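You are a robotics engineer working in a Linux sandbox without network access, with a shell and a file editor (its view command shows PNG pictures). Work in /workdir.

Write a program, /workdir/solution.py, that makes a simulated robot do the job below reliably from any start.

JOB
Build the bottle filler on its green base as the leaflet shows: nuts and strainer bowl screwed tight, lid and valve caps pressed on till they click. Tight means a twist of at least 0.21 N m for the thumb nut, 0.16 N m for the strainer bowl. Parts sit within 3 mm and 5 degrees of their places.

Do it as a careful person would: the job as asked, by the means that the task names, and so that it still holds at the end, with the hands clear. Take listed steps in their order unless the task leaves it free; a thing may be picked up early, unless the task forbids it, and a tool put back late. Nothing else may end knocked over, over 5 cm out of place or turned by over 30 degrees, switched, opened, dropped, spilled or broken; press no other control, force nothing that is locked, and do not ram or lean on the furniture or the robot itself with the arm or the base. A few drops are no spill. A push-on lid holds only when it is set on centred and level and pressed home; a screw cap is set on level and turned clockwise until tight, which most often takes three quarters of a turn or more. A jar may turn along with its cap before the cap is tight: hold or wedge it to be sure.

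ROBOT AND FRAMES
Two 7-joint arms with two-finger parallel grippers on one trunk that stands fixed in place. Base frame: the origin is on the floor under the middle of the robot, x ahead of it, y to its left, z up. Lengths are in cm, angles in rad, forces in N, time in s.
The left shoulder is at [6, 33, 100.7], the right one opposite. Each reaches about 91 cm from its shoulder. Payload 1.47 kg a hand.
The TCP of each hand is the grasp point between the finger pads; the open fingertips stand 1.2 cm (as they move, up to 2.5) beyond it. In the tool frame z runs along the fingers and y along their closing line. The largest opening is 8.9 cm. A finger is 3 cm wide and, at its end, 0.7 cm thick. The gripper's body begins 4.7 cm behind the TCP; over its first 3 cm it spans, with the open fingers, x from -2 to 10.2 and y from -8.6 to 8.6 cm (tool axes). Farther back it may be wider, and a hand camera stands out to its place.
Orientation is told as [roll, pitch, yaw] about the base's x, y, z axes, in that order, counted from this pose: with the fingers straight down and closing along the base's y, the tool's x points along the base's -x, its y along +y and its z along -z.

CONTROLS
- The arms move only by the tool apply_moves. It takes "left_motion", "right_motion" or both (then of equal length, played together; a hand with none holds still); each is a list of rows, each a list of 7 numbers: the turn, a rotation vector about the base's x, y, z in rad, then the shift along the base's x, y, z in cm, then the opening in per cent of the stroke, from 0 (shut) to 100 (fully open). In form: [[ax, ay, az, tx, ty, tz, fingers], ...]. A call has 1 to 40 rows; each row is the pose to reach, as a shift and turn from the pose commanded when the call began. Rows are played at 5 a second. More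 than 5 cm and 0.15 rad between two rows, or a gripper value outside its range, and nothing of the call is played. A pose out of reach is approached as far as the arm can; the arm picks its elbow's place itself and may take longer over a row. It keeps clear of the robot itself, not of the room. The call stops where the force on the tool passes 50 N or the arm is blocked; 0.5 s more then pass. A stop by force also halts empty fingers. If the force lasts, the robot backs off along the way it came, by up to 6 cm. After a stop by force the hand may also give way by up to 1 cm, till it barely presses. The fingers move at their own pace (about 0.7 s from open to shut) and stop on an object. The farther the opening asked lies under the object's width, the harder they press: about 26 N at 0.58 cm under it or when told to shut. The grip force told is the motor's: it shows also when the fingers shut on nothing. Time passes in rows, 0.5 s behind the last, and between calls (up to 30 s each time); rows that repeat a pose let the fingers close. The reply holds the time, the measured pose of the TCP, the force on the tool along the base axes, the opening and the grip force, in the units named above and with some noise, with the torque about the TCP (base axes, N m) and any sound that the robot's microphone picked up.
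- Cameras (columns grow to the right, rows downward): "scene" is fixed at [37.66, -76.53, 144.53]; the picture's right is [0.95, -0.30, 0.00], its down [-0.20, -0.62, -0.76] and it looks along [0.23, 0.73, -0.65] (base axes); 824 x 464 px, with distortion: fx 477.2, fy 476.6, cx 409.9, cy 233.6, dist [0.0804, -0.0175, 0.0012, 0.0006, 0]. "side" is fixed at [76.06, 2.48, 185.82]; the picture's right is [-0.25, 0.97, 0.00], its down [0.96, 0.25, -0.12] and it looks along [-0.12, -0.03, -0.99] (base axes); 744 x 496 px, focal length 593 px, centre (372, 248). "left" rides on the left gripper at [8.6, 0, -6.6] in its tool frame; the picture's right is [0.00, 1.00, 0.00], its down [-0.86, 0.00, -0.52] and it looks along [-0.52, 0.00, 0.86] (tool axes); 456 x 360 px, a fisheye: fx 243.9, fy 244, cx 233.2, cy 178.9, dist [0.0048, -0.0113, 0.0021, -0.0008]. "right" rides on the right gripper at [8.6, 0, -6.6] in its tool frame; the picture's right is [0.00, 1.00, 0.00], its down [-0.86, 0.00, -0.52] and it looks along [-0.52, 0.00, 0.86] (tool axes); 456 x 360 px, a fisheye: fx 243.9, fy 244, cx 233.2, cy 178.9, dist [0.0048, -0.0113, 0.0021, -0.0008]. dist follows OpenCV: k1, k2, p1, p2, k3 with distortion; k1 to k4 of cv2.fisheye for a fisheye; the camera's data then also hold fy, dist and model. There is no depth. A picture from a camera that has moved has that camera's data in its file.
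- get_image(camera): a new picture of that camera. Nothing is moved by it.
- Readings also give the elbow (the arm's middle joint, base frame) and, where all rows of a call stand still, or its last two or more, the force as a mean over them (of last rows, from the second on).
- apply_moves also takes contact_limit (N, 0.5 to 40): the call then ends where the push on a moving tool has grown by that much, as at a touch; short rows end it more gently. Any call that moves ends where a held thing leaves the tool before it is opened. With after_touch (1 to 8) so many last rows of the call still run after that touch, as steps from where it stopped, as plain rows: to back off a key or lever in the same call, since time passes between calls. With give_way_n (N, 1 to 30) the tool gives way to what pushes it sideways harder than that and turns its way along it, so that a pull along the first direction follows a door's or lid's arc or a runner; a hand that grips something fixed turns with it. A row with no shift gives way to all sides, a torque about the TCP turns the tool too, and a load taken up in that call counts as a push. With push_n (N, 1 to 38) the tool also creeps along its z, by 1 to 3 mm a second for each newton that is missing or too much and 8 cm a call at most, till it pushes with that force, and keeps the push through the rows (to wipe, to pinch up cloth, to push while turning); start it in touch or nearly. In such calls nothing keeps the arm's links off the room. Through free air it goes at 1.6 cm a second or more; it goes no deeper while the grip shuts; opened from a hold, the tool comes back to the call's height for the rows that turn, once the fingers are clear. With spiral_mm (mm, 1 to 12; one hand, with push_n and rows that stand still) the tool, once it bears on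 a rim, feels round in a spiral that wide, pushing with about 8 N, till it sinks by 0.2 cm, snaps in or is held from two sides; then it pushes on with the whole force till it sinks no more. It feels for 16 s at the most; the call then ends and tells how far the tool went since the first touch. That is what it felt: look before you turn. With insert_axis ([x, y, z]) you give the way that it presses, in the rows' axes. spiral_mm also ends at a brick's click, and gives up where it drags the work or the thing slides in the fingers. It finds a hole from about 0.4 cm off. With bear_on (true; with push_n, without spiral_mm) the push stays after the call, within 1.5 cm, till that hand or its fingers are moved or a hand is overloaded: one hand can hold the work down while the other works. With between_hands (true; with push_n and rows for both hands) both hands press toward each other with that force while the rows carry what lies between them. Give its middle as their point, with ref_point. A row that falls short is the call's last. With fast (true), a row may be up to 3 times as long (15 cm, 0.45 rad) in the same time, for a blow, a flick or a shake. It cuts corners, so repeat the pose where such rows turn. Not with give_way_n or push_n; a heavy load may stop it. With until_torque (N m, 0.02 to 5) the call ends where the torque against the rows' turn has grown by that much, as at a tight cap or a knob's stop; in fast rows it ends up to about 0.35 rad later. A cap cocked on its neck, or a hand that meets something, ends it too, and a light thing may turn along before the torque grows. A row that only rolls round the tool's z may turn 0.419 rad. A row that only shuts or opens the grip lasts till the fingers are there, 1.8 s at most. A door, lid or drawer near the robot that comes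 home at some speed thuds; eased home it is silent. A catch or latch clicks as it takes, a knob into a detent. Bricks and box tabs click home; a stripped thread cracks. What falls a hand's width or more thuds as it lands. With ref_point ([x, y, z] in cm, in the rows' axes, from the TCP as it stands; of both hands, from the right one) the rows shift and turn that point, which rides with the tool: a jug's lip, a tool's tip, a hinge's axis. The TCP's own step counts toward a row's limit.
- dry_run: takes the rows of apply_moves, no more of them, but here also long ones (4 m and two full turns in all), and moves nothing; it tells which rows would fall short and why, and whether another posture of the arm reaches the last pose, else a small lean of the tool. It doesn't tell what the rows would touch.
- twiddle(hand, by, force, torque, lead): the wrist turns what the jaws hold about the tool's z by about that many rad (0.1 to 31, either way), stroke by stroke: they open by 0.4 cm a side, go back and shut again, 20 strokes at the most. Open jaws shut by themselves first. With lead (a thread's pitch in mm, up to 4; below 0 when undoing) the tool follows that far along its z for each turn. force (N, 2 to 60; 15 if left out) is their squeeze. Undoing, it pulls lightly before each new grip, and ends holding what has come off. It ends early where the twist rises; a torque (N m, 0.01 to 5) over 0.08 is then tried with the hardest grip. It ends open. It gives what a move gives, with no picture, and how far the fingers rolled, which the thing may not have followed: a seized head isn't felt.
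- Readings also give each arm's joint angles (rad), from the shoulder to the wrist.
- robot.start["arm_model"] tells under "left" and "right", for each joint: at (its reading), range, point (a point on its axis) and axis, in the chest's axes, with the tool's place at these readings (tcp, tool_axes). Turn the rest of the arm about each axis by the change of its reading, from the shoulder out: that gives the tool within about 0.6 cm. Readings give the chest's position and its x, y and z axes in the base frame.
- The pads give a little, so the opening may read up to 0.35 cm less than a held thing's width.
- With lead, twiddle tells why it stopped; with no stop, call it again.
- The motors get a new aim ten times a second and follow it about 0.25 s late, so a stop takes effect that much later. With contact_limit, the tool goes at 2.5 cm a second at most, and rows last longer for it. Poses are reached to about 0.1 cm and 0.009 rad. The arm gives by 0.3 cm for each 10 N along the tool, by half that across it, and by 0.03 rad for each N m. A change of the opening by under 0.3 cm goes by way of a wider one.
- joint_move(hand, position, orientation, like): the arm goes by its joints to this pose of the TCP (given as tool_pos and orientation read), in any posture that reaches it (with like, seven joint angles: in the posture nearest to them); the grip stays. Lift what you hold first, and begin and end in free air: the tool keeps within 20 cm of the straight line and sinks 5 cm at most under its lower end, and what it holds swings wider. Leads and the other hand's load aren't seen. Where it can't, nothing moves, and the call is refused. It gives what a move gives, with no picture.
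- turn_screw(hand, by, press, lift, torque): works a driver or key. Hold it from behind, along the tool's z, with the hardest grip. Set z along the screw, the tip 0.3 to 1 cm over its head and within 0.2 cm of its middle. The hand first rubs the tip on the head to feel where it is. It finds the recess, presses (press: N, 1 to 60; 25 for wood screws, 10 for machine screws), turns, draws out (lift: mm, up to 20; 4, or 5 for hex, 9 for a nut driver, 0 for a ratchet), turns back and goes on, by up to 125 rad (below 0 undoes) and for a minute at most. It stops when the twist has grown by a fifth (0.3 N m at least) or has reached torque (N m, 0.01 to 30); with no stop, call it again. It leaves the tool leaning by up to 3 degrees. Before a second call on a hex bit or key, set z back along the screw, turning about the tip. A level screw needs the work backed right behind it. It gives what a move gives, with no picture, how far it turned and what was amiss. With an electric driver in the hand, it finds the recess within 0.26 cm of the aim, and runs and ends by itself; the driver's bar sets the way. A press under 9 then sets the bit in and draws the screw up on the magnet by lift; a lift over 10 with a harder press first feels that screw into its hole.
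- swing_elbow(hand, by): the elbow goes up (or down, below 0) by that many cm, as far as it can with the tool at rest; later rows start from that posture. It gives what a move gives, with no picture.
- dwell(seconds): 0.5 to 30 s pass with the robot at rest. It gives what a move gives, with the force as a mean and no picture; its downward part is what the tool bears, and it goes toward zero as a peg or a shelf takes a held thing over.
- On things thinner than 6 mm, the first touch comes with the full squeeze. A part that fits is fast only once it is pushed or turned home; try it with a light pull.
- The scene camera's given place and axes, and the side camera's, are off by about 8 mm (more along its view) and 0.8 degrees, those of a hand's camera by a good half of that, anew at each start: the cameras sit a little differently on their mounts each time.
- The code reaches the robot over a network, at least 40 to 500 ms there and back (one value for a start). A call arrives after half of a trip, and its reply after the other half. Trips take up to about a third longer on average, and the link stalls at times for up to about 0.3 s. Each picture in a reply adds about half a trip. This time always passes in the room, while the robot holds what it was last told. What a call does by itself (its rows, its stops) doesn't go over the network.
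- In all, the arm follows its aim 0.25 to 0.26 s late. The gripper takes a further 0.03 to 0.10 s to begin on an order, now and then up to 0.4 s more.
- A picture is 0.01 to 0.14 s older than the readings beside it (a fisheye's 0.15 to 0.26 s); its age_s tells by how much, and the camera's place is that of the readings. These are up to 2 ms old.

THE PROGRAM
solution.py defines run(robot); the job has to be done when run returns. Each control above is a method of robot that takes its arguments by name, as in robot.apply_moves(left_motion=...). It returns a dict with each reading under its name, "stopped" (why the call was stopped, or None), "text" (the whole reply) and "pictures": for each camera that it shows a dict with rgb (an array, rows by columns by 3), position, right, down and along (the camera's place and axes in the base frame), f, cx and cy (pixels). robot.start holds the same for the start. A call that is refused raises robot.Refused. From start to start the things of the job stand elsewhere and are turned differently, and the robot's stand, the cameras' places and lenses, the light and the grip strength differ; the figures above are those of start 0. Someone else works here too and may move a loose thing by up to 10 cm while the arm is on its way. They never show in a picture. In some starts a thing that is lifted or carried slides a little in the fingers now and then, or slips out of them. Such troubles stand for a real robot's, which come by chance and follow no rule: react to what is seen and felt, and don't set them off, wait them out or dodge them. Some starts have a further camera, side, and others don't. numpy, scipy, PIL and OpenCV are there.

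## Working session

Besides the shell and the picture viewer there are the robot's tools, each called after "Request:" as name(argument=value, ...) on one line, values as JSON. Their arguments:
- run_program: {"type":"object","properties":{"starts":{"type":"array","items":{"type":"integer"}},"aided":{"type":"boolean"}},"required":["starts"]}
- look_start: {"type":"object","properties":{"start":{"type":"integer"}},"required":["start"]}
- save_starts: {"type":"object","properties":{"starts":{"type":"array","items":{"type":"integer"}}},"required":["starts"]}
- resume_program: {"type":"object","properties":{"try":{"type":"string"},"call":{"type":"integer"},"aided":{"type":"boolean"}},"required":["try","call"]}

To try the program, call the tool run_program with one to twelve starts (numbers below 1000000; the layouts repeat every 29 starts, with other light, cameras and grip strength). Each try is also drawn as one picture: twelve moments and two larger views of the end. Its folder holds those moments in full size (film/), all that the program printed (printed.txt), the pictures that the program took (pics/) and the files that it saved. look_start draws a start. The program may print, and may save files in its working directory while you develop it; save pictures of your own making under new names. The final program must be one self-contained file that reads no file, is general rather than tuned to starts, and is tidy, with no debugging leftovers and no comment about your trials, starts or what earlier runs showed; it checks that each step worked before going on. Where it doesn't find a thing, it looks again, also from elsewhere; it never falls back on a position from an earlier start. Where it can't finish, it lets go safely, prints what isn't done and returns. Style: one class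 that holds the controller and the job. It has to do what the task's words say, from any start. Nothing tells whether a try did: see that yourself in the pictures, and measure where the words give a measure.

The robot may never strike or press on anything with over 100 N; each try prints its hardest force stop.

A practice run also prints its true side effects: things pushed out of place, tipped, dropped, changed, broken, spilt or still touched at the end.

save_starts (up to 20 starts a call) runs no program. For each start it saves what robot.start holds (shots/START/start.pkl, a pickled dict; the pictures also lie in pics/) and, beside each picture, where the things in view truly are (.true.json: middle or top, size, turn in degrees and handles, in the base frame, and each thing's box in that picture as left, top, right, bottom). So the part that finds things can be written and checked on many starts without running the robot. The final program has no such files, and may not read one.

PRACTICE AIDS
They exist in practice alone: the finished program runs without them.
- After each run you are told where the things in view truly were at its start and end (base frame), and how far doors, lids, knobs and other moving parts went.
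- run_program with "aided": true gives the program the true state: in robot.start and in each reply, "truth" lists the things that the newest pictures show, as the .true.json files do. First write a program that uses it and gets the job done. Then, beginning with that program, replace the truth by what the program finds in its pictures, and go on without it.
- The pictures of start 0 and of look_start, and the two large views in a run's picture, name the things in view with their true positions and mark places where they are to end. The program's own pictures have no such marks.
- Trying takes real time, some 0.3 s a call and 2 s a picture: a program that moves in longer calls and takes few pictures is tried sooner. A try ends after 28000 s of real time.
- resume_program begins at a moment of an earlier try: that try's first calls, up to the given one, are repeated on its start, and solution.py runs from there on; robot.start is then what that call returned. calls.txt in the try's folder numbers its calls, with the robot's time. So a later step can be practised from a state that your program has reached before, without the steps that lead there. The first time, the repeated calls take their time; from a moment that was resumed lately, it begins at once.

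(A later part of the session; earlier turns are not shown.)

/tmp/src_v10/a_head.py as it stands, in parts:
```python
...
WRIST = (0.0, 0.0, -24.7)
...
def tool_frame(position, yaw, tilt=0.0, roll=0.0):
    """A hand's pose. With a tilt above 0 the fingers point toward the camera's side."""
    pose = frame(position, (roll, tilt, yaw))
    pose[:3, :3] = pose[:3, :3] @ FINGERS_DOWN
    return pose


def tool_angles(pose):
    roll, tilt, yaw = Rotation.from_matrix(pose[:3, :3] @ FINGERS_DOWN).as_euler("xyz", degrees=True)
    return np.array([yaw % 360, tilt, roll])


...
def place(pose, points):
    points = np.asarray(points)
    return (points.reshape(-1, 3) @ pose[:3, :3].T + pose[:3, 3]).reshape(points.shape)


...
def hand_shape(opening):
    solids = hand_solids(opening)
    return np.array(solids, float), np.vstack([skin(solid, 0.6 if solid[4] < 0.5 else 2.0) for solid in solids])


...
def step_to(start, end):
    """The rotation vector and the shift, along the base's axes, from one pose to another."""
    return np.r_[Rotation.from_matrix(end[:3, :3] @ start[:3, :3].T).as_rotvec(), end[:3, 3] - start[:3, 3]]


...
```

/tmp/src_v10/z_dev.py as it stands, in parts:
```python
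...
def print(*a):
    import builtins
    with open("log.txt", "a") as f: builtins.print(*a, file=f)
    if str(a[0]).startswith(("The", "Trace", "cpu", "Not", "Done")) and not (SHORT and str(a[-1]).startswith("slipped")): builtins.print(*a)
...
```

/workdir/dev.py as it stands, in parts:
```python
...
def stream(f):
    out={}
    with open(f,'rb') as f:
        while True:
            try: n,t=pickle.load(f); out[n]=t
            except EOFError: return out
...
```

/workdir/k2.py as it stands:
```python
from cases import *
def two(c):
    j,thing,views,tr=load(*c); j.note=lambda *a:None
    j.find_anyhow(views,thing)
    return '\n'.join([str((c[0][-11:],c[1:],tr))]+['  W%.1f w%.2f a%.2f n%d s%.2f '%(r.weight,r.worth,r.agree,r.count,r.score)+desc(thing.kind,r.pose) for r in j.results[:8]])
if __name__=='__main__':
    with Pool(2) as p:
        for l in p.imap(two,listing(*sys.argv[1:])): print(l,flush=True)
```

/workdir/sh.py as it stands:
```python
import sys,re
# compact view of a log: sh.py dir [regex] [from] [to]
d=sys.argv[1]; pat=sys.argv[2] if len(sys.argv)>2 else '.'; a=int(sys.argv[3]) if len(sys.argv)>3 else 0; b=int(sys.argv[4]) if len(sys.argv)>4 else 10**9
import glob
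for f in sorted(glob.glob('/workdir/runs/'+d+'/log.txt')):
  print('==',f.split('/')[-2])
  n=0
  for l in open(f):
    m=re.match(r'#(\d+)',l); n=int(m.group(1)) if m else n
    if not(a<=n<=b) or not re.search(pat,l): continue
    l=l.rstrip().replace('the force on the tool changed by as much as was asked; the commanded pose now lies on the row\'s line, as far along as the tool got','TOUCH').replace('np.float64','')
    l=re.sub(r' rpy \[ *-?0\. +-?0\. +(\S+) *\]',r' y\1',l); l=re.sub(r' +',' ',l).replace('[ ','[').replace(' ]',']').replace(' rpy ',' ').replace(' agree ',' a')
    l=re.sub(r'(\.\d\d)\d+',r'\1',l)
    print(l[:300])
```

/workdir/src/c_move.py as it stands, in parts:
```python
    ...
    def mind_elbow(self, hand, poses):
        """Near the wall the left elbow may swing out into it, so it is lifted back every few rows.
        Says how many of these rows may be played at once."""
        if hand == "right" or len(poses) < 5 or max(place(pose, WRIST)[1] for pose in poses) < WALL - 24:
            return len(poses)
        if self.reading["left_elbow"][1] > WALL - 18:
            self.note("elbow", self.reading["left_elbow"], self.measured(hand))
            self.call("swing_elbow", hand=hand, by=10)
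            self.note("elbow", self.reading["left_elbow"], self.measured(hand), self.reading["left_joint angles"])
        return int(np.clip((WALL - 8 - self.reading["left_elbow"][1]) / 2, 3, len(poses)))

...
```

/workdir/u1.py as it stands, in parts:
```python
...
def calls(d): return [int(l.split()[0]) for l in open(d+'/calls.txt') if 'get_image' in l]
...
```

```bash
cd /workdir; cat arms.py | head -30; python3 - <<'EOF'
from dev import *
A=stream('runs/033_start65/arms.pkl'); calls={int(l.split()[0].strip(':.#')):l.strip()[:90] for l in open('runs/033_start65/calls.txt') if l.split() and l.split()[0].strip(':.#').isdigit()}
for n,r in A.items():
    ro,ti,ya=np.degrees(r['left_orientation']); T=tool_frame(r['left_tool_pos'],ya,ti,ro)
    y=place(T,hand_shape(4.0)[1])[:,1].max()
    if r['left_elbow'][1]>48 or y>55: print(n,r['left_elbow'],T[:3,3],tool_angles(T).round(0),'hand y %.1f'%y,r['left_joint angles'],r['left_wrist_force'],calls.get(n))
EOF
python3 sh.py '033_start64' '.' 1892 1940 | cut -c1-200 | grep -v 'turned\|held'
```

```text
"""arms.py RUNGLOB [every]: joint angles along a run"""
import sys,glob,pickle,numpy as np
np.set_printoptions(suppress=True,precision=2,linewidth=200)
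def stream(f):
    out={}
    with open(f,'rb') as f:
        while True:
            try: n,t=pickle.load(f); out[n]=t
            except EOFError: return out
if __name__=='__main__':
  for d in sorted(glob.glob('/workdir/runs/'+sys.argv[1])):
    A=stream(d+'/arms.pkl'); print(d); last={}
    for n,r in A.items():
        for h in('left','right'):
            p=np.array(r[h+'_tool_pos'])
            if h not in last or np.linalg.norm(p-last[h])>float(sys.argv[2]):
                last[h]=p; print(n,h[0],p.round(0),np.degrees(r[h+'_orientation']).round(0),np.array(r[h+'_joint angles']),np.array(r[h+'_elbow']).round(0))
99 [22.95, 48.45, 119.59] [67.88 21.31 89.52] [122.  45.   0.] hand y 41.6 [-0.939, 0.798, 1.129, 1.972, -0.04, 0.36, -1.091] [0.0, -0.4, 0.3] 99 192.8 s apply_moves
257 [25.26, 52.03, 113.15] [70.11 28.08 81.06] [123.  40.   0.] hand y 47.0 [-0.946, 1.04, 1.035, 1.829, -0.407, 0.407, -0.965] [0.2, 0.6, -0.2] 257 493.2 s apply_moves
258 [22.24, 54.53, 113.43] [66.33 30.6  80.77] [118.  41.   0.] hand y 50.3 [-1.101, 1.047, 1.101, 1.929, -0.407, 0.471, -1.093] [-0.4, 0.0, -0.1] 258 495.9 s apply_moves
259 [22.1, 54.48, 113.94] [66.37 30.52 82.37] [118.  41.   0.] hand y 50.2 [-1.115, 1.025, 1.129, 1.93, -0.391, 0.496, -1.084] [0.3, -0.2, 0.1] 259 497.4 s apply_moves
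261 [20.8, 55.1, 113.8] [64.98 31.47 80.83] [119.  41.   0.] hand y 51.1 [-1.155, 1.03, 1.115, 1.984, -0.405, 0.457, -1.101] [-1.5, -0.5, -0.4] 261 499.4 s apply_moves
263 [20.7, 55.02, 114.05] [62.67 29.71 79.48] [117.  40.  -1.] hand y 49.3 [-1.168, 1.012, 1.101, 2.082, -0.426, 0.382, -1.1] [0.2, -0.2, -0.7] 263 503.2 s apply_moves
264 [20.09, 55.42, 114.57] [62.65 29.72 81.01] [117.  41.  -1.] hand y 49.4 [-1.19, 0.99, 1.134, 2.087, -0.412, 0.407, -1.093] [0.2, 0.7, 0.3] 264 504.7 s apply_moves
266 [20.13, 55.18, 114.6] [61.97 29.83 79.32] [117.  40.  -1.] hand y 49.4 [-1.183, 0.998, 1.1, 2.11, -0.426, 0.368, -1.1] [0.4, -0.5, -0.2] 266 509.1 s apply_moves
267 [19.72, 55.11, 115.26] [61.98 29.84 80.78] [117.  40.  -1.] hand y 49.4 [-1.206, 0.977, 1.133, 2.115, -0.412, 0.393, -1.091] [-0.1, -0.1, -0.1] 267 510.5 s apply_moves
269 [19.77, 55.38, 114.9] [62.11 30.38 79.32] [117.  40.  -1.] hand y 49.7 [-1.189, 0.993, 1.096, 2.112, -0.426, 0.36, -1.105] [0.1, 0.8, 0.1] 269 514.8 s apply_moves
270 [19.58, 55.17, 115.22] [62.1  30.36 80.91] [117.  40.  -1.] hand y 49.8 [-1.213, 0.972, 1.133, 2.115, -0.41, 0.387, -1.096] [-0.6, -0.5, -1.0] 270 516.3 s apply_moves
272 [19.99, 55.06, 115.04] [61.92 30.3  79.32] [117.  40.  -1.] hand y 49.6 [-1.189, 0.986, 1.096, 2.119, -0.424, 0.36, -1.107] [-0.6, 0.4, 0.2] 272 520.7 s apply_moves
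273 [19.22, 55.1, 115.58] [61.94 30.25 80.79] [117.  40.  -1.] hand y 49.6 [-1.21, 0.965, 1.129, 2.122, -0.41, 0.382, -1.098] [-1.5, -0.1, -0.3] 273 522.1 s apply_moves
275 [19.79, 55.26, 114.92] [61.83 30.41 79.03] [117.  40.  -1.] hand y 49.6 [-1.187, 0.986, 1.087, 2.121, -0.422, 0.349, -1.11] [-0.2, -0.9, -1.1] 275 526.4 s apply_moves
276 [19.54, 55.06, 115.8] [61.85 30.42 80.5 ] [117.  40.  -1.] hand y 49.7 [-1.21, 0.965, 1.122, 2.126, -0.41, 0.375, -1.103] [0.0, 0.6, 0.0] 276 527.9 s apply_moves
278 [19.93, 55.37, 115.23] [61.86 30.25 79.38] [117.  40.  -2.] hand y 49.6 [-1.192, 0.984, 1.096, 2.124, -0.419, 0.353, -1.114] [-0.2, 0.3, -0.4] 278 531.8 s apply_moves
279 [19.18, 54.98, 115.55] [61.86 30.21 80.85] [116.  40.  -2.] hand y 49.6 [-1.213, 0.963, 1.131, 2.128, -0.405, 0.377, -1.107] [-0.8, 0.9, 0.5] 279 533.3 s apply_moves
281 [19.79, 55.47, 114.69] [61.96 31.45 79.21] [117.  40.  -1.] hand y 50.7 [-1.208, 0.993, 1.094, 2.107, -0.414, 0.375, -1.134] [1.4, -1.1, 0.2] 281 537.3 s apply_moves
282 [19.28, 55.33, 114.83] [62.06 31.49 79.66] [117.  40.  -1.] hand y 50.7 [-1.211, 0.986, 1.105, 2.107, -0.41, 0.38, -1.129] [0.3, -1.0, 0.0] 282 538.6 s apply_moves
284 [19.95, 55.09, 114.9] [62.02 30.08 80.05] [113.  40.  -2.] hand y 49.5 [-1.192, 0.988, 1.117, 2.1, -0.415, 0.403, -1.15] [-0.4, 0.5, -0.8] 284 542.0 s apply_moves
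285 [19.29, 54.99, 115.42] [62.02 30.04 81.51] [113.  40.  -2.] hand y 49.5 [-1.215, 0.969, 1.152, 2.103, -0.401, 0.429, -1.143] [-0.5, -0.4, 0.6] 285 543.4 s apply_moves
287 [19.54, 54.78, 116.19] [61.98 30.87 80.74] [112.  40.  -2.] hand y 50.5 [-1.196, 0.949, 1.117, 2.086, -0.305, 0.443, -1.248] [-0.9, -0.3, 0.2] 287 546.5 s apply_moves
288 [19.21, 54.56, 116.41] [62.07 30.94 82.26] [112.  40.  -2.] hand y 50.6 [-1.215, 0.929, 1.148, 2.084, -0.293, 0.471, -1.241] [0.4, 0.7, 0.6] 288 548.0 s apply_moves
290 [19.35, 53.96, 116.66] [61.77 31.72 81.19] [111.  40.  -1.] hand y 51.6 [-1.196, 0.916, 1.108, 2.068, -0.209, 0.492, -1.344] [0.5, 0.2, -0.2] 290 551.0 s apply_moves
291 [18.85, 54.15, 117.49] [61.81 31.74 82.73] [111.  40.  -1.] hand y 51.6 [-1.216, 0.892, 1.14, 2.068, -0.195, 0.518, -1.335] [0.5, 0.4, 0.1] 291 552.5 s apply_moves
293 [19.8, 53.57, 117.46] [61.91 32.86 81.38] [111.  40.  -1.] hand y 52.9 [-1.182, 0.883, 1.082, 2.042, -0.115, 0.532, -1.429] [-0.1, -0.1, 0.1] 293 555.5 s apply_moves
294 [19.01, 53.26, 118.13] [62.02 32.85 82.94] [111.  40.  -1.] hand y 52.9 [-1.199, 0.859, 1.112, 2.037, -0.103, 0.56, -1.417] [0.1, -0.3, 0.4] 294 557.0 s apply_moves
296 [19.44, 54.06, 116.65] [61.91 34.05 80.89] [110.  40.  -1.] hand y 54.1 [-1.19, 0.902, 1.072, 2.016, -0.126, 0.562, -1.457] [-0.2, -0.4, -0.1] 296 559.3 s apply_moves
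297 [19.16, 53.87, 117.31] [61.88 34.17 81.25] [110.  40.  -1.] hand y 54.3 [-1.197, 0.895, 1.077, 2.018, -0.122, 0.567, -1.454] [-0.1, -0.6, -1.1] 297 560.5 s apply_moves
299 [18.32, 54.24, 117.51] [61.78 35.96 80.3 ] [120.  40.  -1.] hand y 55.0 [-1.23, 0.871, 1.056, 2.1, -0.089, 0.412, -1.382] [-0.2, 0.8, 0.4] 299 563.0 s apply_moves
300 [17.75, 53.8, 118.14] [61.99 36.22 81.84] [120.  40.  -1.] hand y 55.3 [-1.251, 0.843, 1.086, 2.096, -0.077, 0.44, -1.37] [-0.7, -0.8, -0.1] 300 564.5 s apply_moves
302 [17.18, 54.1, 118.4] [62.05 37.76 80.89] [125.  40.  -1.] hand y 56.0 [-1.264, 0.841, 1.061, 2.131, -0.063, 0.346, -1.34] [0.3, 0.0, 0.0] 302 566.5 s apply_moves
304 [17.26, 54.04, 118.53] [61.99 38.58 80.34] [130.  40.  -1.] hand y 56.2 [-1.262, 0.838, 1.042, 2.154, -0.047, 0.286, -1.307] [0.4, -0.1, 0.3] 304 569.1 s apply_moves
305 [17.43, 53.98, 118.66] [61.96 38.41 80.61] [130.  41.  -0.] hand y 56.1 [-1.269, 0.833, 1.052, 2.159, -0.045, 0.291, -1.307] [1.0, 0.3, -0.4] 305 570.4 s apply_moves
307 [17.28, 54.32, 118.2] [60.55 36.61 79.96] [125.  40.  -1.] hand y 55.2 [-1.281, 0.846, 1.07, 2.185, -0.072, 0.323, -1.353] [-0.1, 0.0, -0.4] 307 572.4 s apply_moves
309 [17.45, 54.72, 117.58] [56.21 31.13 77.93] [110.  40.   0.] hand y 51.5 [-1.274, 0.883, 1.091, 2.25, -0.143, 0.408, -1.47] [0.6, -1.2, -0.8] 309 577.0 s apply_moves
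310 [17.45, 54.72, 117.58] [56.22 31.14 77.93] [110.  40.   0.] hand y 51.5 [-1.274, 0.883, 1.091, 2.25, -0.143, 0.408, -1.47] [0.7, -0.9, -1.1] 310 578.3 s apply_moves
312 [17.63, 54.91, 117.22] [56.17 31.04 77.64] [110.  40.   0.] hand y 51.4 [-1.269, 0.888, 1.084, 2.251, -0.147, 0.401, -1.471] [0.2, 0.9, 0.5] 312 580.2 s apply_moves
313 [18.02, 54.88, 117.13] [56.12 31.   77.16] [110.  40.   0.] hand y 51.4 [-1.26, 0.897, 1.072, 2.251, -0.15, 0.393, -1.473] [0.5, 0.5, 0.7] 313 582.1 s apply_moves
315 [18.02, 54.88, 117.13] [56.13 31.   77.16] [110.  40.   0.] hand y 51.4 [-1.26, 0.897, 1.072, 2.251, -0.15, 0.393, -1.473] [0.7, 0.6, 0.1] 315 584.2 s apply_moves
316 [16.5, 54.31, 118.52] [56.11 31.02 80.11] [110.  40.   0.] hand y 51.4 [-1.318, 0.846, 1.15, 2.262, -0.126, 0.445, -1.452] [-0.1, 0.3, -1.1] 316 585.9 s apply_moves
317 [16.5, 54.31, 118.52] [56.12 31.02 80.11] [110.  40.   0.] hand y 51.4 [-1.318, 0.846, 1.15, 2.262, -0.126, 0.445, -1.452] [0.7, 0.7, 0.7] 317 587.2 s apply_moves
931 [23.06, 53.44, 113.45] [59.3  25.08 80.16] [90. 23. -0.] hand y 40.2 [-1.052, 1.061, 1.244, 1.934, -0.761, 0.888, -1.093] [0.0, 0.2, -0.3] 931 2218.8 s apply_moves
933 [23.9, 53.69, 112.7] [59.39 25.1  78.13] [90. 23. -0.] hand y 40.2 [-1.03, 1.084, 1.201, 1.93, -0.785, 0.853, -1.096] [0.0, 0.2, -0.2] 933 2221.3 s apply_moves
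934 [23.87, 53.56, 113.01] [59.4  25.1  78.14] [90. 23. -0.] hand y 40.2 [-1.03, 1.084, 1.201, 1.93, -0.785, 0.855, -1.096] [-0.3, -0.1, -1.6] 934 2222.6 s apply_moves
936 [24.08, 53.49, 112.61] [59.49 25.05 77.92] [90. 23. -0.] hand y 40.1 [-1.025, 1.087, 1.196, 1.927, -0.787, 0.852, -1.096] [0.5, 0.3, -0.5] 936 2224.5 s apply_moves
937 [24.4, 53.57, 112.38] [59.6  25.12 77.44] [90. 24. -0.] hand y 40.3 [-1.018, 1.094, 1.185, 1.92, -0.789, 0.845, -1.101] [-0.6, -0.6, -0.2] 937 2226.5 s apply_moves
939 [24.4, 53.57, 112.38] [59.61 25.11 77.44] [90. 24. -0.] hand y 40.2 [-1.018, 1.094, 1.185, 1.92, -0.791, 0.845, -1.1] [-0.1, -0.1, 0.6] 939 2228.6 s apply_moves
940 [23.66, 53.34, 113.89] [59.64 25.18 80.68] [90. 23. -0.] hand y 40.3 [-1.047, 1.049, 1.246, 1.922, -0.74, 0.895, -1.107] [-1.5, 0.7, -0.8] 940 2230.3 s apply_moves
941 [23.66, 53.34, 113.89] [59.64 25.18 80.66] [90. 24. -0.] hand y 40.3 [-1.047, 1.051, 1.244, 1.922, -0.74, 0.895, -1.107] [-1.2, 0.0, 1.2] 941 2231.6 s apply_moves
953 [21.99, 40.73, 124.61] [59.94 32.39 90.02] [90. 45.  0.] hand y 55.2 [-0.538, 0.469, 0.312, 1.763, 0.658, 1.232, -2.133] [0.3, -0.4, 0.5] 953 2251.8 s apply_moves
954 [21.99, 40.73, 124.61] [59.93 32.36 90.02] [90. 45.  0.] hand y 55.1 [-0.538, 0.469, 0.312, 1.765, 0.658, 1.23, -2.131] [0.0, 0.5, 0.3] 954 2253.1 s apply_moves
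1014 [22.42, 49.78, 119.08] [59.59 35.13 80.32] [111.   1.   0.] hand y 41.3 [-0.998, 0.82, 1.11, 1.908, -0.871, 0.995, -0.689] [0.5, -0.1, 0.6] 1014 2356.1 s apply_moves
1015 [22.41, 50.77, 117.92] [59.68 35.08 80.3 ] [90.  1.  0.] hand y 41.0 [-1.026, 0.885, 1.168, 1.89, -0.929, 1.049, -1.031] [-0.3, -0.2, -0.2] 1015 2357.8 s apply_moves
1016 [22.41, 50.77, 117.92] [59.67 35.08 80.3 ] [90.  1.  0.] hand y 41.0 [-1.026, 0.883, 1.166, 1.892, -0.927, 1.049, -1.031] [-0.1, 0.2, -0.1] 1016 2359.1 s apply_moves
1018 [22.41, 50.77, 117.92] [59.5  34.87 80.29] [89.  1.  0.] hand y 40.8 [-1.028, 0.883, 1.169, 1.897, -0.929, 1.049, -1.04] [0.2, -0.4, 0.1] 1018 2361.1 s apply_moves
1019 [23.51, 50.99, 116.62] [59.59 34.87 77.12] [89.  1.  0.] hand y 40.8 [-0.988, 0.923, 1.103, 1.897, -0.976, 0.997, -1.019] [0.5, -0.3, 0.3] 1019 2363.6 s apply_moves
1020 [23.51, 50.99, 116.62] [59.59 34.87 77.13] [89.  1.  0.] hand y 40.8 [-0.988, 0.923, 1.103, 1.897, -0.976, 0.997, -1.019] [-0.9, 0.6, 0.2] 1020 2364.9 s apply_moves
1021 [23.5, 51.08, 116.44] [59.54 34.89 77.11] [89.  1.  0.] hand y 40.8 [-0.99, 0.923, 1.103, 1.899, -0.976, 0.995, -1.019] [0.5, -0.1, 0.1] 1021 2366.4 s apply_moves
1023 [22.9, 51.01, 117.12] [59.59 34.95 78.67] [89.  1.  0.] hand y 40.9 [-1.005, 0.897, 1.129, 1.897, -0.948, 1.018, -1.033] [-0.1, -0.1, -1.3] 1023 2368.5 s apply_moves
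1025 [21.9, 52.45, 116.93] [59.49 39.94 77.87] [90.  1.  0.] hand y 45.8 [-1.077, 0.913, 1.107, 1.881, -0.955, 1.011, -1.119] [-0.8, 0.1, -1.1] 1025 2374.4 s apply_moves
1026 [21.9, 52.45, 116.93] [59.49 39.94 77.87] [90.  1.  0.] hand y 45.8 [-1.077, 0.913, 1.107, 1.881, -0.955, 1.011, -1.119] [-0.2, 0.5, -0.8] 1026 2375.7 s apply_moves
1028 [21.88, 52.54, 116.64] [59.5  39.94 77.56] [90.  1.  0.] hand y 45.8 [-1.073, 0.916, 1.1, 1.881, -0.958, 1.004, -1.108] [-0.3, 0.8, 0.2] 1028 2377.6 s apply_moves
1029 [22.01, 52.28, 116.85] [59.53 39.88 77.11] [90.  1.  0.] hand y 45.8 [-1.065, 0.922, 1.089, 1.881, -0.963, 0.997, -1.105] [-0.4, 0.2, -0.1] 1029 2379.4 s apply_moves
1031 [21.89, 52.4, 116.35] [59.48 39.88 77.09] [90.  1.  0.] hand y 45.8 [-1.066, 0.92, 1.089, 1.883, -0.963, 0.995, -1.105] [0.4, 0.3, -0.3] 1031 2381.5 s apply_moves
1032 [21.14, 51.92, 118.27] [59.46 39.86 80.27] [90.  1.  0.] hand y 45.7 [-1.096, 0.867, 1.141, 1.881, -0.904, 1.038, -1.131] [-1.5, 0.2, -0.6] 1032 2383.2 s apply_moves
1033 [21.14, 51.92, 118.27] [59.46 39.86 80.25] [90.  1.  0.] hand y 45.8 [-1.096, 0.869, 1.141, 1.881, -0.904, 1.038, -1.131] [-0.3, -0.3, 0.4] 1033 2384.5 s apply_moves
== 033_start64
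#1892 4095s CASE valve cap [64.06 -37.93 73.98] y0. {T[2.44 5.03 0.02] y-6 t0} 4
#1892 4095s confirm valve cap [69.55 -0.58 91.93] y0. [[69.55 -0.58 91.93] y0. a0.00 n 0] 0.00
#1892 4095s anyhow valve cap 21 [[58.79 -27.95 73.98] y0. a0.93 n 328] 9.72
The fall 1892 valve cap [60. -22. 86.] [59. -28. 75.] lean 0
#1892 4095s found valve cap [58.79 -27.95 73.98] y0. {T[7.21 4.25 0.02] y-13 t0}
#1892 4095s plan right valve cap [58.79 -27.95 73.98] y0. {T[7.21 4.25 0.02] y-13 t0} [58.66 -28.17 77.25] ytr [240. 15. 0.] [69.46 -0.82 95.2] ytr [250. 15. 0.] 10.92
#1898 4117s confirm valve cap [58.79 -27.95 73.98] y0. {T[7.21 4.25 0.02] y-13 t0} [[58.84 -27.99 73.98] y0. a0.89 n 72] 0.94
#1898 4117s pick right valve cap [58.84 -27.99 73.98] y0. {T[7.16 4.29 0.02] y-13 t0}
#1903 4125s gripped 3.00 23.70 valve cap [58.84 -27.99 73.98] y0. {T[7.16 4.29 0.02] y-13 t0} [[58.82 -28.09 73.75] [-0.1 0.2 0.1] a0.78 n 54]
#1913 > stopped in row 13 (right hand): TOUCH
#1913 4146s down valve cap [69.49 -0.58 91.99] [-0.1 -0.3 9.8] [-0.04 -0.28 -0.24 -0.06 -0. 0.06] [0.0, -0.3, 0.7]
#1915 4150s pressed valve cap [69.56 -0.56 91.97] [-0.1 -0.7 9.8] [-1.3, -0.6, 7.5] 23.50
#1916 4152s pressed valve cap [69.66 -0.45 91.84] [0.1 -1.1 9.9] [-1.0, 0.8, 13.9] 23.60
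#1917 > heard: thud
#1920 4163s fingertips [69.46 -0.84 95.64] ytr [249.8 14.8 -0.1] [69.46 -0.82 97.72] ytr [249.9 15.1 0.] [0.2, 0.1, 0.3]
#1925 4170s placed valve cap [69.6 -0.51 91.99] y0. [[69.63 -0.37 91.99] y0. a0.35 n 72] [[70.06 -0.38 92.12] [-0. 0.1 0.] a0.33 n 73] [69.55 -0.58 91.99] y0.
#1938 4193s CASE valve cap [69.6 -0.51 91.99] y0. 4
#1938 4193s confirm valve cap [69.6 -0.51 91.99] y0. [[69.51 -2.22 91.99] y0. a0.41 n 191] 0.00
#1938 4193s anyhow valve cap 17 [[75.72 4.95 75.98] ytr [234.1 -0. 0.] a0.87 n 223] 6.79
#1938 4193s found valve cap [75.72 4.95 75.98] ytr [234.1 -0. 0.]
Trace 1938 valve cap RuntimeError("can't get hold of the valve cap")
#1938 4193s plan right valve cap [66.06 -23.78 73.98] y0. {T[-0.06 0.08 0.02] y-13 t0} [65.89 -23.78 77.17] ytr [180. 10. 0.] [69.38 -2.51 95.12] ytr [180. 10. 0.] 8.77
```

```bash
cd /workdir; export OMP_NUM_THREADS=1 OPENBLAS_NUM_THREADS=1; python3 sh.py '033_start63' 'DROPPED|slipped |found|anyhow|missed|CASE' 380 490 | cut -c1-200; python3 k2.py 033_start63 column
```

```text
== 033_start63
#391 642s DROPPED column [63.97 9.45 80.8] [0.3 0. -68.7] 0.53 [63.86 6.53 81.04] y-63.2
The column slipped out of the fingers.
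#391 642s slipped column [63.97 9.45 80.8] [0.3 0. -68.7]
#418 681s CASE column [73.06 -27.69 74.63] y1. {T[-0.06 5.19 -0.03] y0 t0} 4
#418 681s anyhow column 40 [[82.86 15.13 75.28] [-35.4 90. 0.] a0.39 n 56] -1.15
#442 736s CASE column [73.06 -27.69 74.63] y1. {T[-0.06 5.19 -0.03] y0 t0} 4
#442 736s anyhow column 27 [[61.99 3.24 74.03] y-66.4 a0.85 n 467] 6.69
#462 776s CASE column [73.06 -27.69 74.63] y1. {T[-0.06 5.19 -0.03] y0 t0} 4
#462 776s anyhow column 22 [[79.16 15.79 75.28] [-0.9 90. 0.] a0.95 n 73] 3.55
#482 817s missed strainer [56.69 -28.58 74.03] y0. {T[0.01 -0.02 -0.03] y-5 t0} 0.00
#482 817s CASE column [73.06 -27.69 74.63] y1. {T[-0.06 5.19 -0.03] y0 t0} 4
#482 817s anyhow column 11 [[61.95 5.24 75.28] [-107.9 90. 0.] a0.88 n 330] 7.35
('033_start63', (418, 'column', 4), {(62.0, 3.2, 82.5): 0})
  W7.8 w0.97 a0.90 n477 s0.31 [62.   3.2 82.5] head 0 lean 0
  W6.4 w0.91 a0.91 n477 s0.27 [62.   3.2 82.5] head -97 lean 0
  W6.3 w0.91 a0.91 n477 s0.27 [62.   3.2 82.5] head -97 lean 0
  W-1.7 w0.49 a0.42 n195 s0.33 [88.6 16.  75.3] head -1 lean 90
  W-1.7 w0.53 a0.46 n460 s0.31 [61.4  2.5 82.5] head 0 lean 0
  W-2.7 w0.48 a0.41 n473 s0.32 [61.8  2.6 82.5] head 0 lean 0
  W-2.7 w0.49 a0.42 n446 s0.27 [67.9 11.1 82.5] head 0 lean 0
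  W-2.8 w0.47 a0.40 n460 s0.33 [61.3  2.9 82.5] head 0 lean 0
('033_start63', (442, 'column', 4), {(62.0, 3.2, 82.5): 0})
  W6.9 w0.92 a0.85 n467 s0.33 [62.   3.2 82.5] head 0 lean 0
  W6.8 w0.92 a0.85 n467 s0.31 [62.   3.2 82.5] head 0 lean 0
  W6.8 w0.92 a0.85 n467 s0.32 [62.   3.2 82.5] head 0 lean 0
  W6.6 w0.91 a0.84 n467 s0.32 [62.   3.2 82.5] head 0 lean 0
  W6.4 w0.91 a0.84 n453 s0.29 [62.   3.2 82.5] head 0 lean 0
  W6.4 w0.90 a0.83 n468 s0.32 [62.   3.2 82.5] head 0 lean 0
  W6.4 w0.91 a0.84 n452 s0.30 [62.   3.2 82.5] head 0 lean 0
  W-1.3 w0.55 a0.48 n465 s0.31 [62.1  3.2 82.5] head 0 lean 0
('033_start63', (462, 'column', 4), {(62.0, 3.2, 82.5): 0, (59.4, 13.3, 75.2): 90})
  W3.5 w1.03 a0.96 n68 s0.32 [88.5 15.9 75.3] head 1 lean 90
  W3.2 w0.98 a0.91 n75 s0.32 [87.5 15.9 75.3] head 1 lean 90
  W1.9 w0.68 a0.61 n475 s0.37 [59.4 13.2 75.3] head 108 lean 90
  W1.5 w0.65 a0.65 n453 s0.46 [59.3 13.  75.5] head 108 lean 90
  W1.1 w0.63 a0.63 n453 s0.46 [59.3 13.  75.5] head 108 lean 90
  W-0.8 w0.51 a0.96 n94 s0.40 [88.2 16.4 74.1] head 0 lean 90
  W-1.7 w0.41 a0.95 n94 s0.40 [88.1 16.4 73.7] head 0 lean 90
  W-2.5 w0.33 a0.58 n91 s0.40 [88.4 15.9 75.2] head -179 lean 83
('033_start63', (482, 'column', 4), {(59.4, 13.3, 75.2): 90})
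  W7.3 w0.95 a0.88 n330 s0.62 [59.3 13.3 75.3] head 108 lean 90
  W6.5 w0.88 a0.88 n329 s0.71 [59.3 13.3 75.3] head 108 lean 91
  W6.4 w0.88 a0.88 n329 s0.71 [59.3 13.3 75.3] head 108 lean 91
  W4.9 w0.78 a0.71 n438 s0.64 [60.6  9.5 75.3] head -72 lean 90
  W-0.4 w0.51 a0.54 n445 s0.71 [59.4 13.2 75.2] head -71 lean 88
  W-0.5 w0.51 a0.54 n447 s0.71 [59.4 13.2 75.2] head -71 lean 88
  W-5.5 w0.29 a0.60 n481 s0.65 [60.3  9.3 74.9] head -68 lean 85
  W-12.5 w-0.09 a0.44 n393 s0.65 [60.   7.5 73.6] head -70 lean 88
```

```bash
cd /workdir; cat > el.py <<'EOF'
from dev import *
d='runs/'+sys.argv[1]
A=stream(d+'/arms.pkl'); calls={int(l.split()[0]):l.split()[3] for l in open(d+'/calls.txt') if l.split() and l.split()[0].isdigit()}
for n,r in A.items():
    if any(int(a)<=n<=int(b) for a,b in zip(sys.argv[2::2],sys.argv[3::2])):
        ro,ti,ya=np.degrees(r['left_orientation']); T=tool_frame(r['left_tool_pos'],ya,ti,ro)
        print(n,calls.get(n)[:5],np.array(r['left_elbow']).round(0),T[:3,3].round(0),tool_angles(T).round(0),'W',place(T,WRIST).round(0),np.array(r['left_joint angles']).round(1),(r['stopped'] or '')[:60])
EOF
python3 el.py 033_start65 238 259 920 931 94 101; python3 sh.py '033_start65' 'plan|>' 235 310 | cut -c1-200 | head -12
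```

```text
94 joint [ 16.  35. 129.] [ 57.  46. 104.] [180.   0.  -0.] W [ 57.  46. 129.] [-0.3  0.2  0.   1.6 -0.   1.3 -0.3] 
95 apply [ 18.  30. 128.] [64. 15. 95.] [180.  22.   0.] W [ 55.  15. 118.] [ 0.2  0.3  0.2  1.9 -0.3  0.6  0.5] 
96 apply [ 20.  29. 127.] [65. 11. 94.] [180.  25.   0.] W [ 55.  11. 116.] [ 0.2  0.3  0.2  1.9 -0.4  0.6  0.7] 
97 apply [ 20.  29. 127.] [65. 11. 94.] [180.  25.   0.] W [ 55.  11. 116.] [ 0.2  0.3  0.2  1.9 -0.4  0.6  0.7] 
99 apply [ 23.  48. 120.] [68. 21. 90.] [122.  45.   0.] W [ 59.  36. 107.] [-0.9  0.8  1.1  2.  -0.   0.4 -1.1] 
100 swing [ 23.  36. 125.] [68. 21. 90.] [122.  45.   0.] W [ 59.  36. 107.] [-0.3  0.4  0.4  1.9  1.   0.6 -1.8] 
101 apply [ 30.  42. 116.] [69. 27. 87.] [90. 55. -0.] W [ 69.  47. 102.] [-0.4  0.9  0.4  1.3  0.7  1.3 -2.1] 
239 apply [ 25.  29. 123.] [65. 25. 78.] [200.  20.  -0.] W [ 57.  22. 101.] [ 0.2  0.5 -0.1  2.  -0.4  0.3  0.9] 
240 apply [ 25.  29. 123.] [65. 25. 77.] [200.  20.  -0.] W [ 57.  22. 100.] [ 0.2  0.6 -0.1  2.  -0.4  0.3  0.9] stopped in row 6 (left hand): the force on the tool changed 
242 apply [ 26.  29. 123.] [65. 25. 77.] [200.  20.  -0.] W [ 57.  22. 100.] [ 0.2  0.6 -0.1  2.  -0.4  0.3  0.9] 
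243 apply [ 24.  29. 124.] [65. 25. 80.] [200.  20.  -0.] W [ 57.  22. 103.] [ 0.2  0.5 -0.1  2.  -0.4  0.4  0.9] 
244 apply [ 24.  29. 124.] [65. 25. 80.] [200.  20.  -0.] W [ 57.  22. 103.] [ 0.2  0.5 -0.1  2.  -0.4  0.4  0.9] 
246 apply [ 34.  24. 102.] [83. -3. 80.] [140.  40.   0.] W [71.  7. 99.] [ 0.2  1.4  0.5  0.7 -0.4  0.5 -0.3] 
247 apply [ 34.  24. 102.] [83. -3. 80.] [140.  40.   0.] W [71.  8. 99.] [ 0.2  1.4  0.5  0.7 -0.4  0.5 -0.3] 
249 apply [ 35.  25. 103.] [83. -3. 80.] [140.  40.   0.] W [71.  7. 99.] [ 0.2  1.3  0.5  0.7 -0.4  0.5 -0.3] 
250 apply [ 34.  24. 101.] [83. -3. 77.] [140.  40.   0.] W [70.  8. 96.] [ 0.2  1.4  0.5  0.7 -0.4  0.4 -0.3] 
251 apply [ 34.  24. 101.] [83. -3. 77.] [140.  40.   0.] W [70.  8. 96.] [ 0.2  1.4  0.5  0.7 -0.4  0.4 -0.3] 
252 apply [ 34.  24. 101.] [83. -3. 77.] [140.  40.   0.] W [70.  8. 96.] [ 0.2  1.4  0.5  0.7 -0.4  0.4 -0.3] 
254 apply [ 34.  24. 102.] [83. -3. 79.] [140.  40.   0.] W [71.  8. 97.] [ 0.2  1.4  0.5  0.7 -0.4  0.4 -0.3] 
256 apply [ 35.  25. 102.] [83. -2. 80.] [140.  40.   0.] W [71.  9. 99.] [ 0.2  1.4  0.5  0.7 -0.3  0.4 -0.3] 
257 apply [ 25.  52. 113.] [70. 28. 81.] [123.  40.   0.] W [ 61.  41. 100.] [-0.9  1.   1.   1.8 -0.4  0.4 -1. ] 
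258 apply [ 22.  55. 113.] [66. 31. 81.] [118.  41.   0.] W [ 59.  45. 100.] [-1.1  1.   1.1  1.9 -0.4  0.5 -1.1] stopped in row 4 (left hand): the arm was blocked (forearm o
259 apply [ 22.  54. 114.] [66. 31. 82.] [118.  41.   0.] W [ 59.  45. 101.] [-1.1  1.   1.1  1.9 -0.4  0.5 -1.1] 
920 apply [ 25.  28. 123.] [57.  2. 81.] [186.  24.   0.] W [ 48.   1. 103.] [ 0.1  0.6  0.5  1.9 -1.   0.6  1.5] 
921 apply [ 25.  28. 123.] [57.  2. 81.] [186.  24.   0.] W [ 48.   1. 103.] [ 0.1  0.6  0.5  1.9 -1.   0.6  1.5] 
923 apply [ 25.  29. 123.] [58.  2. 81.] [186.  24.   0.] W [ 48.   1. 103.] [ 0.1  0.6  0.5  1.9 -1.   0.6  1.5] 
924 apply [ 26.  27. 121.] [57.  2. 77.] [186.  24.   0.] W [ 48.   1. 100.] [ 0.1  0.6  0.5  1.9 -1.1  0.6  1.5] 
925 apply [ 26.  27. 121.] [57.  2. 77.] [186.  24.   0.] W [ 48.   1. 100.] [ 0.1  0.6  0.5  1.9 -1.1  0.6  1.5] 
926 apply [ 26.  27. 121.] [57.  2. 77.] [186.  24.   0.] W [ 48.   1. 100.] [ 0.1  0.6  0.5  1.9 -1.1  0.6  1.5] 
928 apply [ 26.  28. 122.] [57.  2. 79.] [186.  24.   0.] W [ 48.   1. 102.] [ 0.1  0.6  0.5  1.9 -1.1  0.6  1.5] 
930 apply [ 27.  40. 121.] [59.  9. 80.] [135.  23.   0.] W [ 52.  16. 103.] [-0.5  0.7  0.9  2.1 -0.9  0.4  0.2] 
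931 apply [ 23.  53. 113.] [59. 25. 80.] [90. 23. -0.] W [ 59.  35. 103.] [-1.1  1.1  1.2  1.9 -0.8  0.9 -1.1] 
== 033_start65
#240 > stopped in row 6 (left hand): TOUCH
#245 471s plan left thumb nut [83.53 -3.28 74.02] y0. {T[-0.03 -0.02 -0.07] y5 t0} [82.79 -2.66 77.17] ytr [140. 40. 0.] [62.01 33.34 77.17] ytr [120. 40. 0.] 19.74
#258 > the left forearm leant on something, up to 44 N | hardest press of base, trunk or arm so far: 43 N | stops so far: 1 | stopped in row 4 (left hand): the arm was blocked (forearm on something ou
#259 > hardest press of base, trunk or arm so far: 43 N | stops so far: 1
#261 > the left forearm leant on something, up to 8 N | hardest press of base, trunk or arm so far: 43 N | stops so far: 1
#263 > the left forearm leant on something, up to 55 N | hardest press of base, trunk or arm so far: 51 N | stops so far: 2 | stopped in row 2 (left hand): the arm was blocked (forearm on something ou
#264 > hardest press of base, trunk or arm so far: 51 N | stops so far: 2
#266 > the left forearm leant on something, up to 49 N | hardest press of base, trunk or arm so far: 51 N | stops so far: 3 | stopped in row 2 (left hand): the arm was blocked (forearm on something ou
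#267 > hardest press of base, trunk or arm so far: 51 N | stops so far: 3
#269 > the left forearm leant on something, up to 54 N | hardest press of base, trunk or arm so far: 52 N | stops so far: 4 | stopped in row 2 (left hand): the arm was blocked (forearm on something ou
#270 > hardest press of base, trunk or arm so far: 52 N | stops so far: 4
```

```bash
cd /workdir; cat > el2.py <<'EOF'
from dev import *
rows=[];sw=[];W=[]
for d in sorted(glob.glob('runs/0[23]*')):
    try: A=stream(d+'/arms.pkl')
    except Exception: continue
    calls={int(l.split()[0]):l.split()[3] for l in open(d+'/calls.txt') if l.split() and l.split()[0].isdigit()}
    last=None; hit=0; top=0
    for n,r in A.items():
        ro,ti,ya=np.degrees(r['left_orientation']); T=tool_frame(r['left_tool_pos'],ya,ti,ro); e=np.array(r['left_elbow']); w=place(T,WRIST)
        if 'leant' in r['text'] and not hit: hit=1; print(d,n,e,w,r['text'][r['text'].index('leant')-20:][:60])
        if not hit: W.append((w[1],e[1],ya%360,ti)); top=max(top,e[1])
        if last is not None:
            if calls.get(n)=='apply_moves' and e[1]>40: rows.append((e[1]-last[1][1],w[1]-last[2][1],np.linalg.norm(w-last[2]),np.linalg.norm(step_to(last[0],T)[:3]),e[1]))
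            if calls.get(n)=='swing_elbow': sw.append((last[1][1],e[1],w[1],r['left_joint angles'][5],np.linalg.norm(T[:3,3]-last[0][:3,3])))
        last=T,e,w
    if d>'runs/027': print(d[5:],'%.0f'%top,end='; ')
R=np.array(rows); W=np.array(W); sw=np.array(sw)
print(); print(W[np.argsort(-W[:,0])[:40:4]])
for a,b,c in((.9,0,4),(.6,.3,3),(.5,.4,2)):
    ex=R[:,0]-a*np.maximum(R[:,1],0)-b*R[:,2]-c*R[:,3]; print(a,b,c,np.sort(ex)[-6:])
print(len(sw)); print(sw[np.argsort(-sw[:,1])[:12]]); print(sw[np.argsort(-sw[:,0])[:8]])
EOF
python3 el2.py
```

```text
runs/026_start1 137 [ 21.7   54.76 113.71] [ 59.16  46.36 102.6 ] 1]
the left forearm leant on something, up to 26 N
chest pos
027_start39 38; 027_start40 48; 027_start41 40; 027_start42 35; 027_start43 35; 027_start44 35; 027_start45 34; 027_start46 34; 028_start47 37; 028_start48 50; 028_start49 45; 028_start50 47; 028_start51 36; 028_start52 45; 029_start47 53; 030_start53 49; 030_start54 54; 031_start55 44; 031_start56 46; 031_start57 44; 031_start58 48; 031_start59 47; 031_start60 48; 032_start61 44; 032_start62 37; 033_start63 55; 033_start64 55; runs/033_start65 258 [ 22.24  54.53 113.43] [58.76 44.79 99.52] 1]
the left forearm leant on something, up to 44 N
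chest pos
033_start65 52; 033_start66 40; 
[[ 52.72  40.19 269.87 -20.34]
 [ 52.65  40.19 269.93 -20.23]
 [ 52.62  41.16 270.5  -20.11]
 [ 52.58  40.45 270.68 -20.11]
 [ 52.54  41.   269.07 -20.  ]
 [ 52.49  39.31 270.22 -19.82]
 [ 52.47  39.38 270.39 -19.88]
 [ 52.46  40.78 271.71 -20.  ]
 [ 52.46  38.66 269.93 -20.  ]
 [ 52.45  39.88 269.53 -20.  ]]
0.9 0 4 [2.06 2.39 2.51 2.67 2.7  4.43]
0.6 0.3 3 [0.36 0.46 0.64 0.65 1.01 2.57]
0.5 0.4 2 [0.34 0.36 0.42 0.61 2.15 2.55]
73
[[54.24 49.75 32.15  0.7   0.02]
 [54.55 49.34 32.13  0.41  0.04]
 [53.5  43.74 49.79  0.77  0.05]
 [43.45 43.45 51.99  0.9   0.01]
 [47.77 43.3  50.86  0.34  0.04]
 [47.32 43.03 51.8   0.36  0.04]
 [47.3  42.95 52.15  0.37  0.03]
 [42.88 42.88 51.    1.36  0.01]
 [54.66 42.81 30.27  0.16  0.02]
 [42.37 42.37 47.31  1.54  0.01]
 [46.6  42.31 45.34  0.5   0.09]
 [42.05 42.05 47.97  1.29  0.  ]]
[[54.66 42.81 30.27  0.16  0.02]
 [54.55 49.34 32.13  0.41  0.04]
 [54.31 38.83 46.06  0.72  0.09]
 [54.24 49.75 32.15  0.7   0.02]
 [53.66 32.   41.52  1.    0.03]
 [53.52 38.98 41.57  0.69  0.06]
 [53.5  43.74 49.79  0.77  0.05]
 [53.34 40.92 35.1   0.72  0.04]]
```

```bash
cd /workdir; cat mc.py; cat mock.py
```

```text
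"""Monte Carlo of the re-grasp planner: mc.py first count [kind]"""
from mock import *
from multiprocessing import Pool
import contextlib
STEP={'drip pan':[1],'bottle nest':[2],'bottle':[3,4,5],'thumb nut':[6,6,10,11],'column':[7,8],'manifold':[9],'strainer bowl':[12],'strainer':[13],'lid':[14],'spout':[15,16,17],'valve cap':[18,19,20]}
class M2(Mock):
    def note(s,*a):
        if a[0]=='plan': s.moves.append('%s %s(%.0f>%.0f) %s>%s'%(a[1][0],a[2].kind.name[-3:],lean_of(a[2].pose),lean_of(s.seat.pose),tool_angles(a[3]).round(0).astype(int),tool_angles(a[4]).round(0).astype(int)))
    def carry_out(s,plan):
        s.seat=plan.seat; s.note('plan',plan.hand,plan.thing,plan.thing.pose@plan.grasp,plan.seat.pose@plan.turn@plan.grasp)
        t=plan.thing; above=way_out(t.pose@plan.grasp)*max(3,s.headroom(t,t.pose,t.pose@plan.grasp)); s.opening[plan.hand]=round(t.kind.width+SPREAD,2)
        if BottleFiller.route(s,plan.hand,s.rest_pose(plan.hand),s.within_reach(plan.hand,shifted(t.pose@plan.grasp,above),.5),None) is None: s.moves.append('NOROUTE'); return False
        t.pose=plan.seat.pose@plan.turn; t.sunk=plan.seat.depth
        if t.kind is LID and lean_of(t.pose)<60: t.pose=frame((*t.pose[:2,3],s.bench)) if not plan.seat.depth else t.pose
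        return True
    def route(s,*a,**k): return BottleFiller.route(s,*a,**k)
def one(seed,name=None,show=False):
    rnd=np.random.default_rng(seed)
    name=name or rnd.choice([k for k,v in STEP.items() for _ in v]); sort=KINDS[name]; step=int(rnd.choice(STEP[name]))
    d=rundir(24,int(rnd.choice([30,31,33,34,37])))
    for f in sorted(glob.glob(d+'/state_*.pkl')):
        j=state(d,int(f[-8:-4]))
        if j.done==step: break
    j.__class__=M2; j.moves=[]; j.held=None; j.robot=Fake(j); j.reading=j.robot.reply(); j.random=rnd
    loose=j.all_of(sort,built=False); t=loose[rnd.integers(len(loose))]
    leans=[l for l in sort.leans if l!=50]
    if sort.solids[0,4]>5: leans=[0]
    lean=rnd.choice(leans+leans[1:2]*2) if sort not in(SPOUT,COLUMN) else leans[1]
    def gap(p): return j.gaps(p,sort.solids,sort.skin,t)[1:].min(initial=9)
    while True:
        u=rnd.random(); c=(1-u)*t.pose[:2,3]+u*np.array([68,0]); c=c+rnd.normal(size=2)*6
        p=frame((*c,j.bench),(0,0,rnd.uniform(0,360) if sort.solids[0,4]<5 else rnd.normal()*15))@resting(sort,lean)
        if rnd.random()<.12: p=shifted(p,UP*1.03)
        g=gap(p)
        if g>0.02 and 52<c[0]<84 and abs(c[1])<52 and (p[2,3]-resting(sort,lean)[2,3]<j.bench+.5 or (g<.06 and abs(c[0]-69.5)<4)): break
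    if rnd.random()<.4 and lean:
        v=rnd.normal(size=3)*(1,1,0); v*=.1/np.linalg.norm(v)
        for _ in range(120):
            q=shifted(p,v)
            if gap(q)<0.01 or q[0,3]<53 or abs(q[1,3])>50: break
            p=q
    t.pose,t.sunk=p,0.; head='%d %s step %d %s lean %.0f head %.0f gap %.1f'%(seed,name,step,place(p,sort.middle).round(1),lean,np.degrees(np.arctan2(p[1,2],p[0,2])),gap(p))
    if show: return j,t,head
    t0=time.process_time(); out='OK'
    for o in loose:
        if o is not t: o.built=step!=6
    try: list(j.steps())[step][1]()
    except Exception as e:
        out='FAIL '+repr(e)
        if not isinstance(e,RuntimeError):
            import traceback; out+=traceback.format_exc()
    return out,head,j.moves,time.process_time()-t0
if __name__=='__main__':
    a,n=int(sys.argv[1]),int(sys.argv[2]); name=sys.argv[3] if len(sys.argv)>3 else None
    with Pool(2) as p: R=p.starmap(one,[(s,name) for s in range(a,a+n)],1)
    for out,head,m,t in R:
        if out!='OK' or len(m)>4 or n<13: print(out,head,'cpu %.0f'%t,len(m),' | '.join(m[:4]))
    print('ok',sum(r[0]=='OK' for r in R),'of',n,'moves',np.bincount([len(r[2]) for r in R]),'cpu',np.percentile([r[3] for r in R],[50,90,100]))
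"""kinematic dry run of the planner on the worlds of runs: mock.py RUNGLOB..."""
from dev import *
from multiprocessing import Pool
import dev
class Fake:
    Refused=RuntimeError
    def __init__(s,j): s.j=j; s.pose={h:j.rest_pose(h) for h in HANDS}; s.t=0; s.open={h:8.9 for h in HANDS}
    def reply(s):
        r={'stopped':None,'text':'rolled: 0.1 rose to the torque','time_s':s.t,'left_elbow':[0,33,130]}
        for h in HANDS:
            y,t,ro=np.radians(tool_angles(s.pose[h])); r[h+'_orientation']=[ro,t,y]; r[h+'_tool_pos']=s.pose[h][:3,3]
            r[h+'_grip_width']=s.open[h]; r[h+"_joint angles"]=[0]*7; r[h+'_finger_force']=0; r[h+'_wrist_force']=r[h+'_torque']=[0,0,0]
        return r
    def apply_moves(s,left_motion=None,right_motion=None,**o):
        h='left' if left_motion else 'right'; rows=np.array(left_motion or right_motion)
        d=np.diff(np.vstack([np.zeros(7),rows]),axis=0)
        assert np.linalg.norm(d[:,3:6],axis=1).max()<=5
        ps=[s.pose[h]]+[stepped(s.pose[h],r[:6]) for r in rows]
        assert max(np.linalg.norm(step_to(a,b)[:3]) for a,b in zip(ps,ps[1:]))<=.15
        sp=min(s.j.spare_reach(h,p) for p in ps)
        if sp<0.2: print('  SPARE',sp)
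        s.pose[h]=ps[-1]; s.t+=.2*len(rows)+.8
        if o.get('contact_limit')==5 and (len(rows)==1 or np.allclose(rows[-1],rows[-2])): s.pose[h]=shifted(ps[-1],UP*.6); s.j.touch=True
        o=rows[-1,6]*.089
        s.open[h]=o+.9 if s.j.held or abs(o-s.open[h]+.9+SPREAD)<.05 or (abs(o+.9-s.open[h])<.05) else o
        r=s.reply()
        if s.j.__dict__.pop('touch',0): r['stopped']='touch'
        return r
    def twiddle(s,**k): return s.reply()
class Mock(BottleFiller):
    def look(s,h): return Record(at=s.measured(h))
    def tool(s,v): return v.at
    def take_stock(s,v): pass
    def confirm(s,v,t,needed=0): return t.pose
    def fit(s,v,t,doubt,axes=None,start=None,loyal=0): return Record(pose=t.pose if start is None else start,agree=1,count=1)
    def traced(s,*a): return None
    def press_home(s,p): return True
    def screw_tight(s,t,seat,*a): t.pose=shifted(t.pose,-a[2]*UP); return True
    def checkpoint(s,**k):
        b=io.BytesIO(); dev._P(b).dump(k); restore(Record(start=0),b.getvalue())
    def note(s,*a):
        if a[0]=='plan': print('%4.0f'%s.robot.t,a[1],a[2].kind.name,a[2].pose[:2,3].round(0),'take',tool_angles(a[3])[:2].round(0),'put',tool_angles(a[4])[:2].round(0),'cost %.1f'%a[5],end=' ')
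        if a[0]=='placed': print('->',a[1].pose[:3,3].round(0),'cpu %.1f'%(time.process_time()-s.t0),s.info); s.t0=time.process_time(); s.info=''
    def route(s,h,a,g,load,**k):
        p=super().route(h,a,g,load,**k)
        if p is None: print('(no route%s)'%(' PLANNED' if load is None or load is s.held else ''),end=' ')
        elif s.held:
            P=np.array([(q@s.held.grip)[:3,3] for q in [a]+p]); L=np.linalg.norm(np.diff(P,axis=0),axis=1); H=(P[1:,2]+P[:-1,2])/2-74
            C=[i for i in range(1,len(P)) if L[i-1]<1e-6]
            s.info='len %.0f high %.0f gap %.1f '%(L.sum(),(L*np.clip((H-4)/12,0,1)).sum(),min(s.clearance(h,q,load) for q in p[3:-4] or p))+' '.join('(%.0f %.0f %.0f t%.0f y%.0f)'%(*(P[i]-(0,0,74)),*tool_angles(p[i-1])[[1,0]]) for i in C[:-1])
        return p
def world(d):
    j=state(d,51); j.__class__=Mock; j.arm_error={h:np.zeros(3) for h in HANDS}
    j.robot=Fake(j); j.reading=j.robot.reply(); j.aim=dict(j.robot.pose); j.done=1; j.t0=time.process_time(); j.info=''
    return j
def go(d):
    import contextlib
    b=io.StringIO()
    with contextlib.redirect_stdout(b):
        j=world(d); print('START',d[-12:])
        try: j.upto(21)
        except Exception:
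            import traceback; print(traceback.format_exc())
    return b.getvalue()
if __name__=='__main__':
    with Pool(2) as p:
        for m in p.imap(go,[d for a in sys.argv[1:] for d in sorted(glob.glob('/workdir/runs/'+a))]): print(m,flush=True)
```

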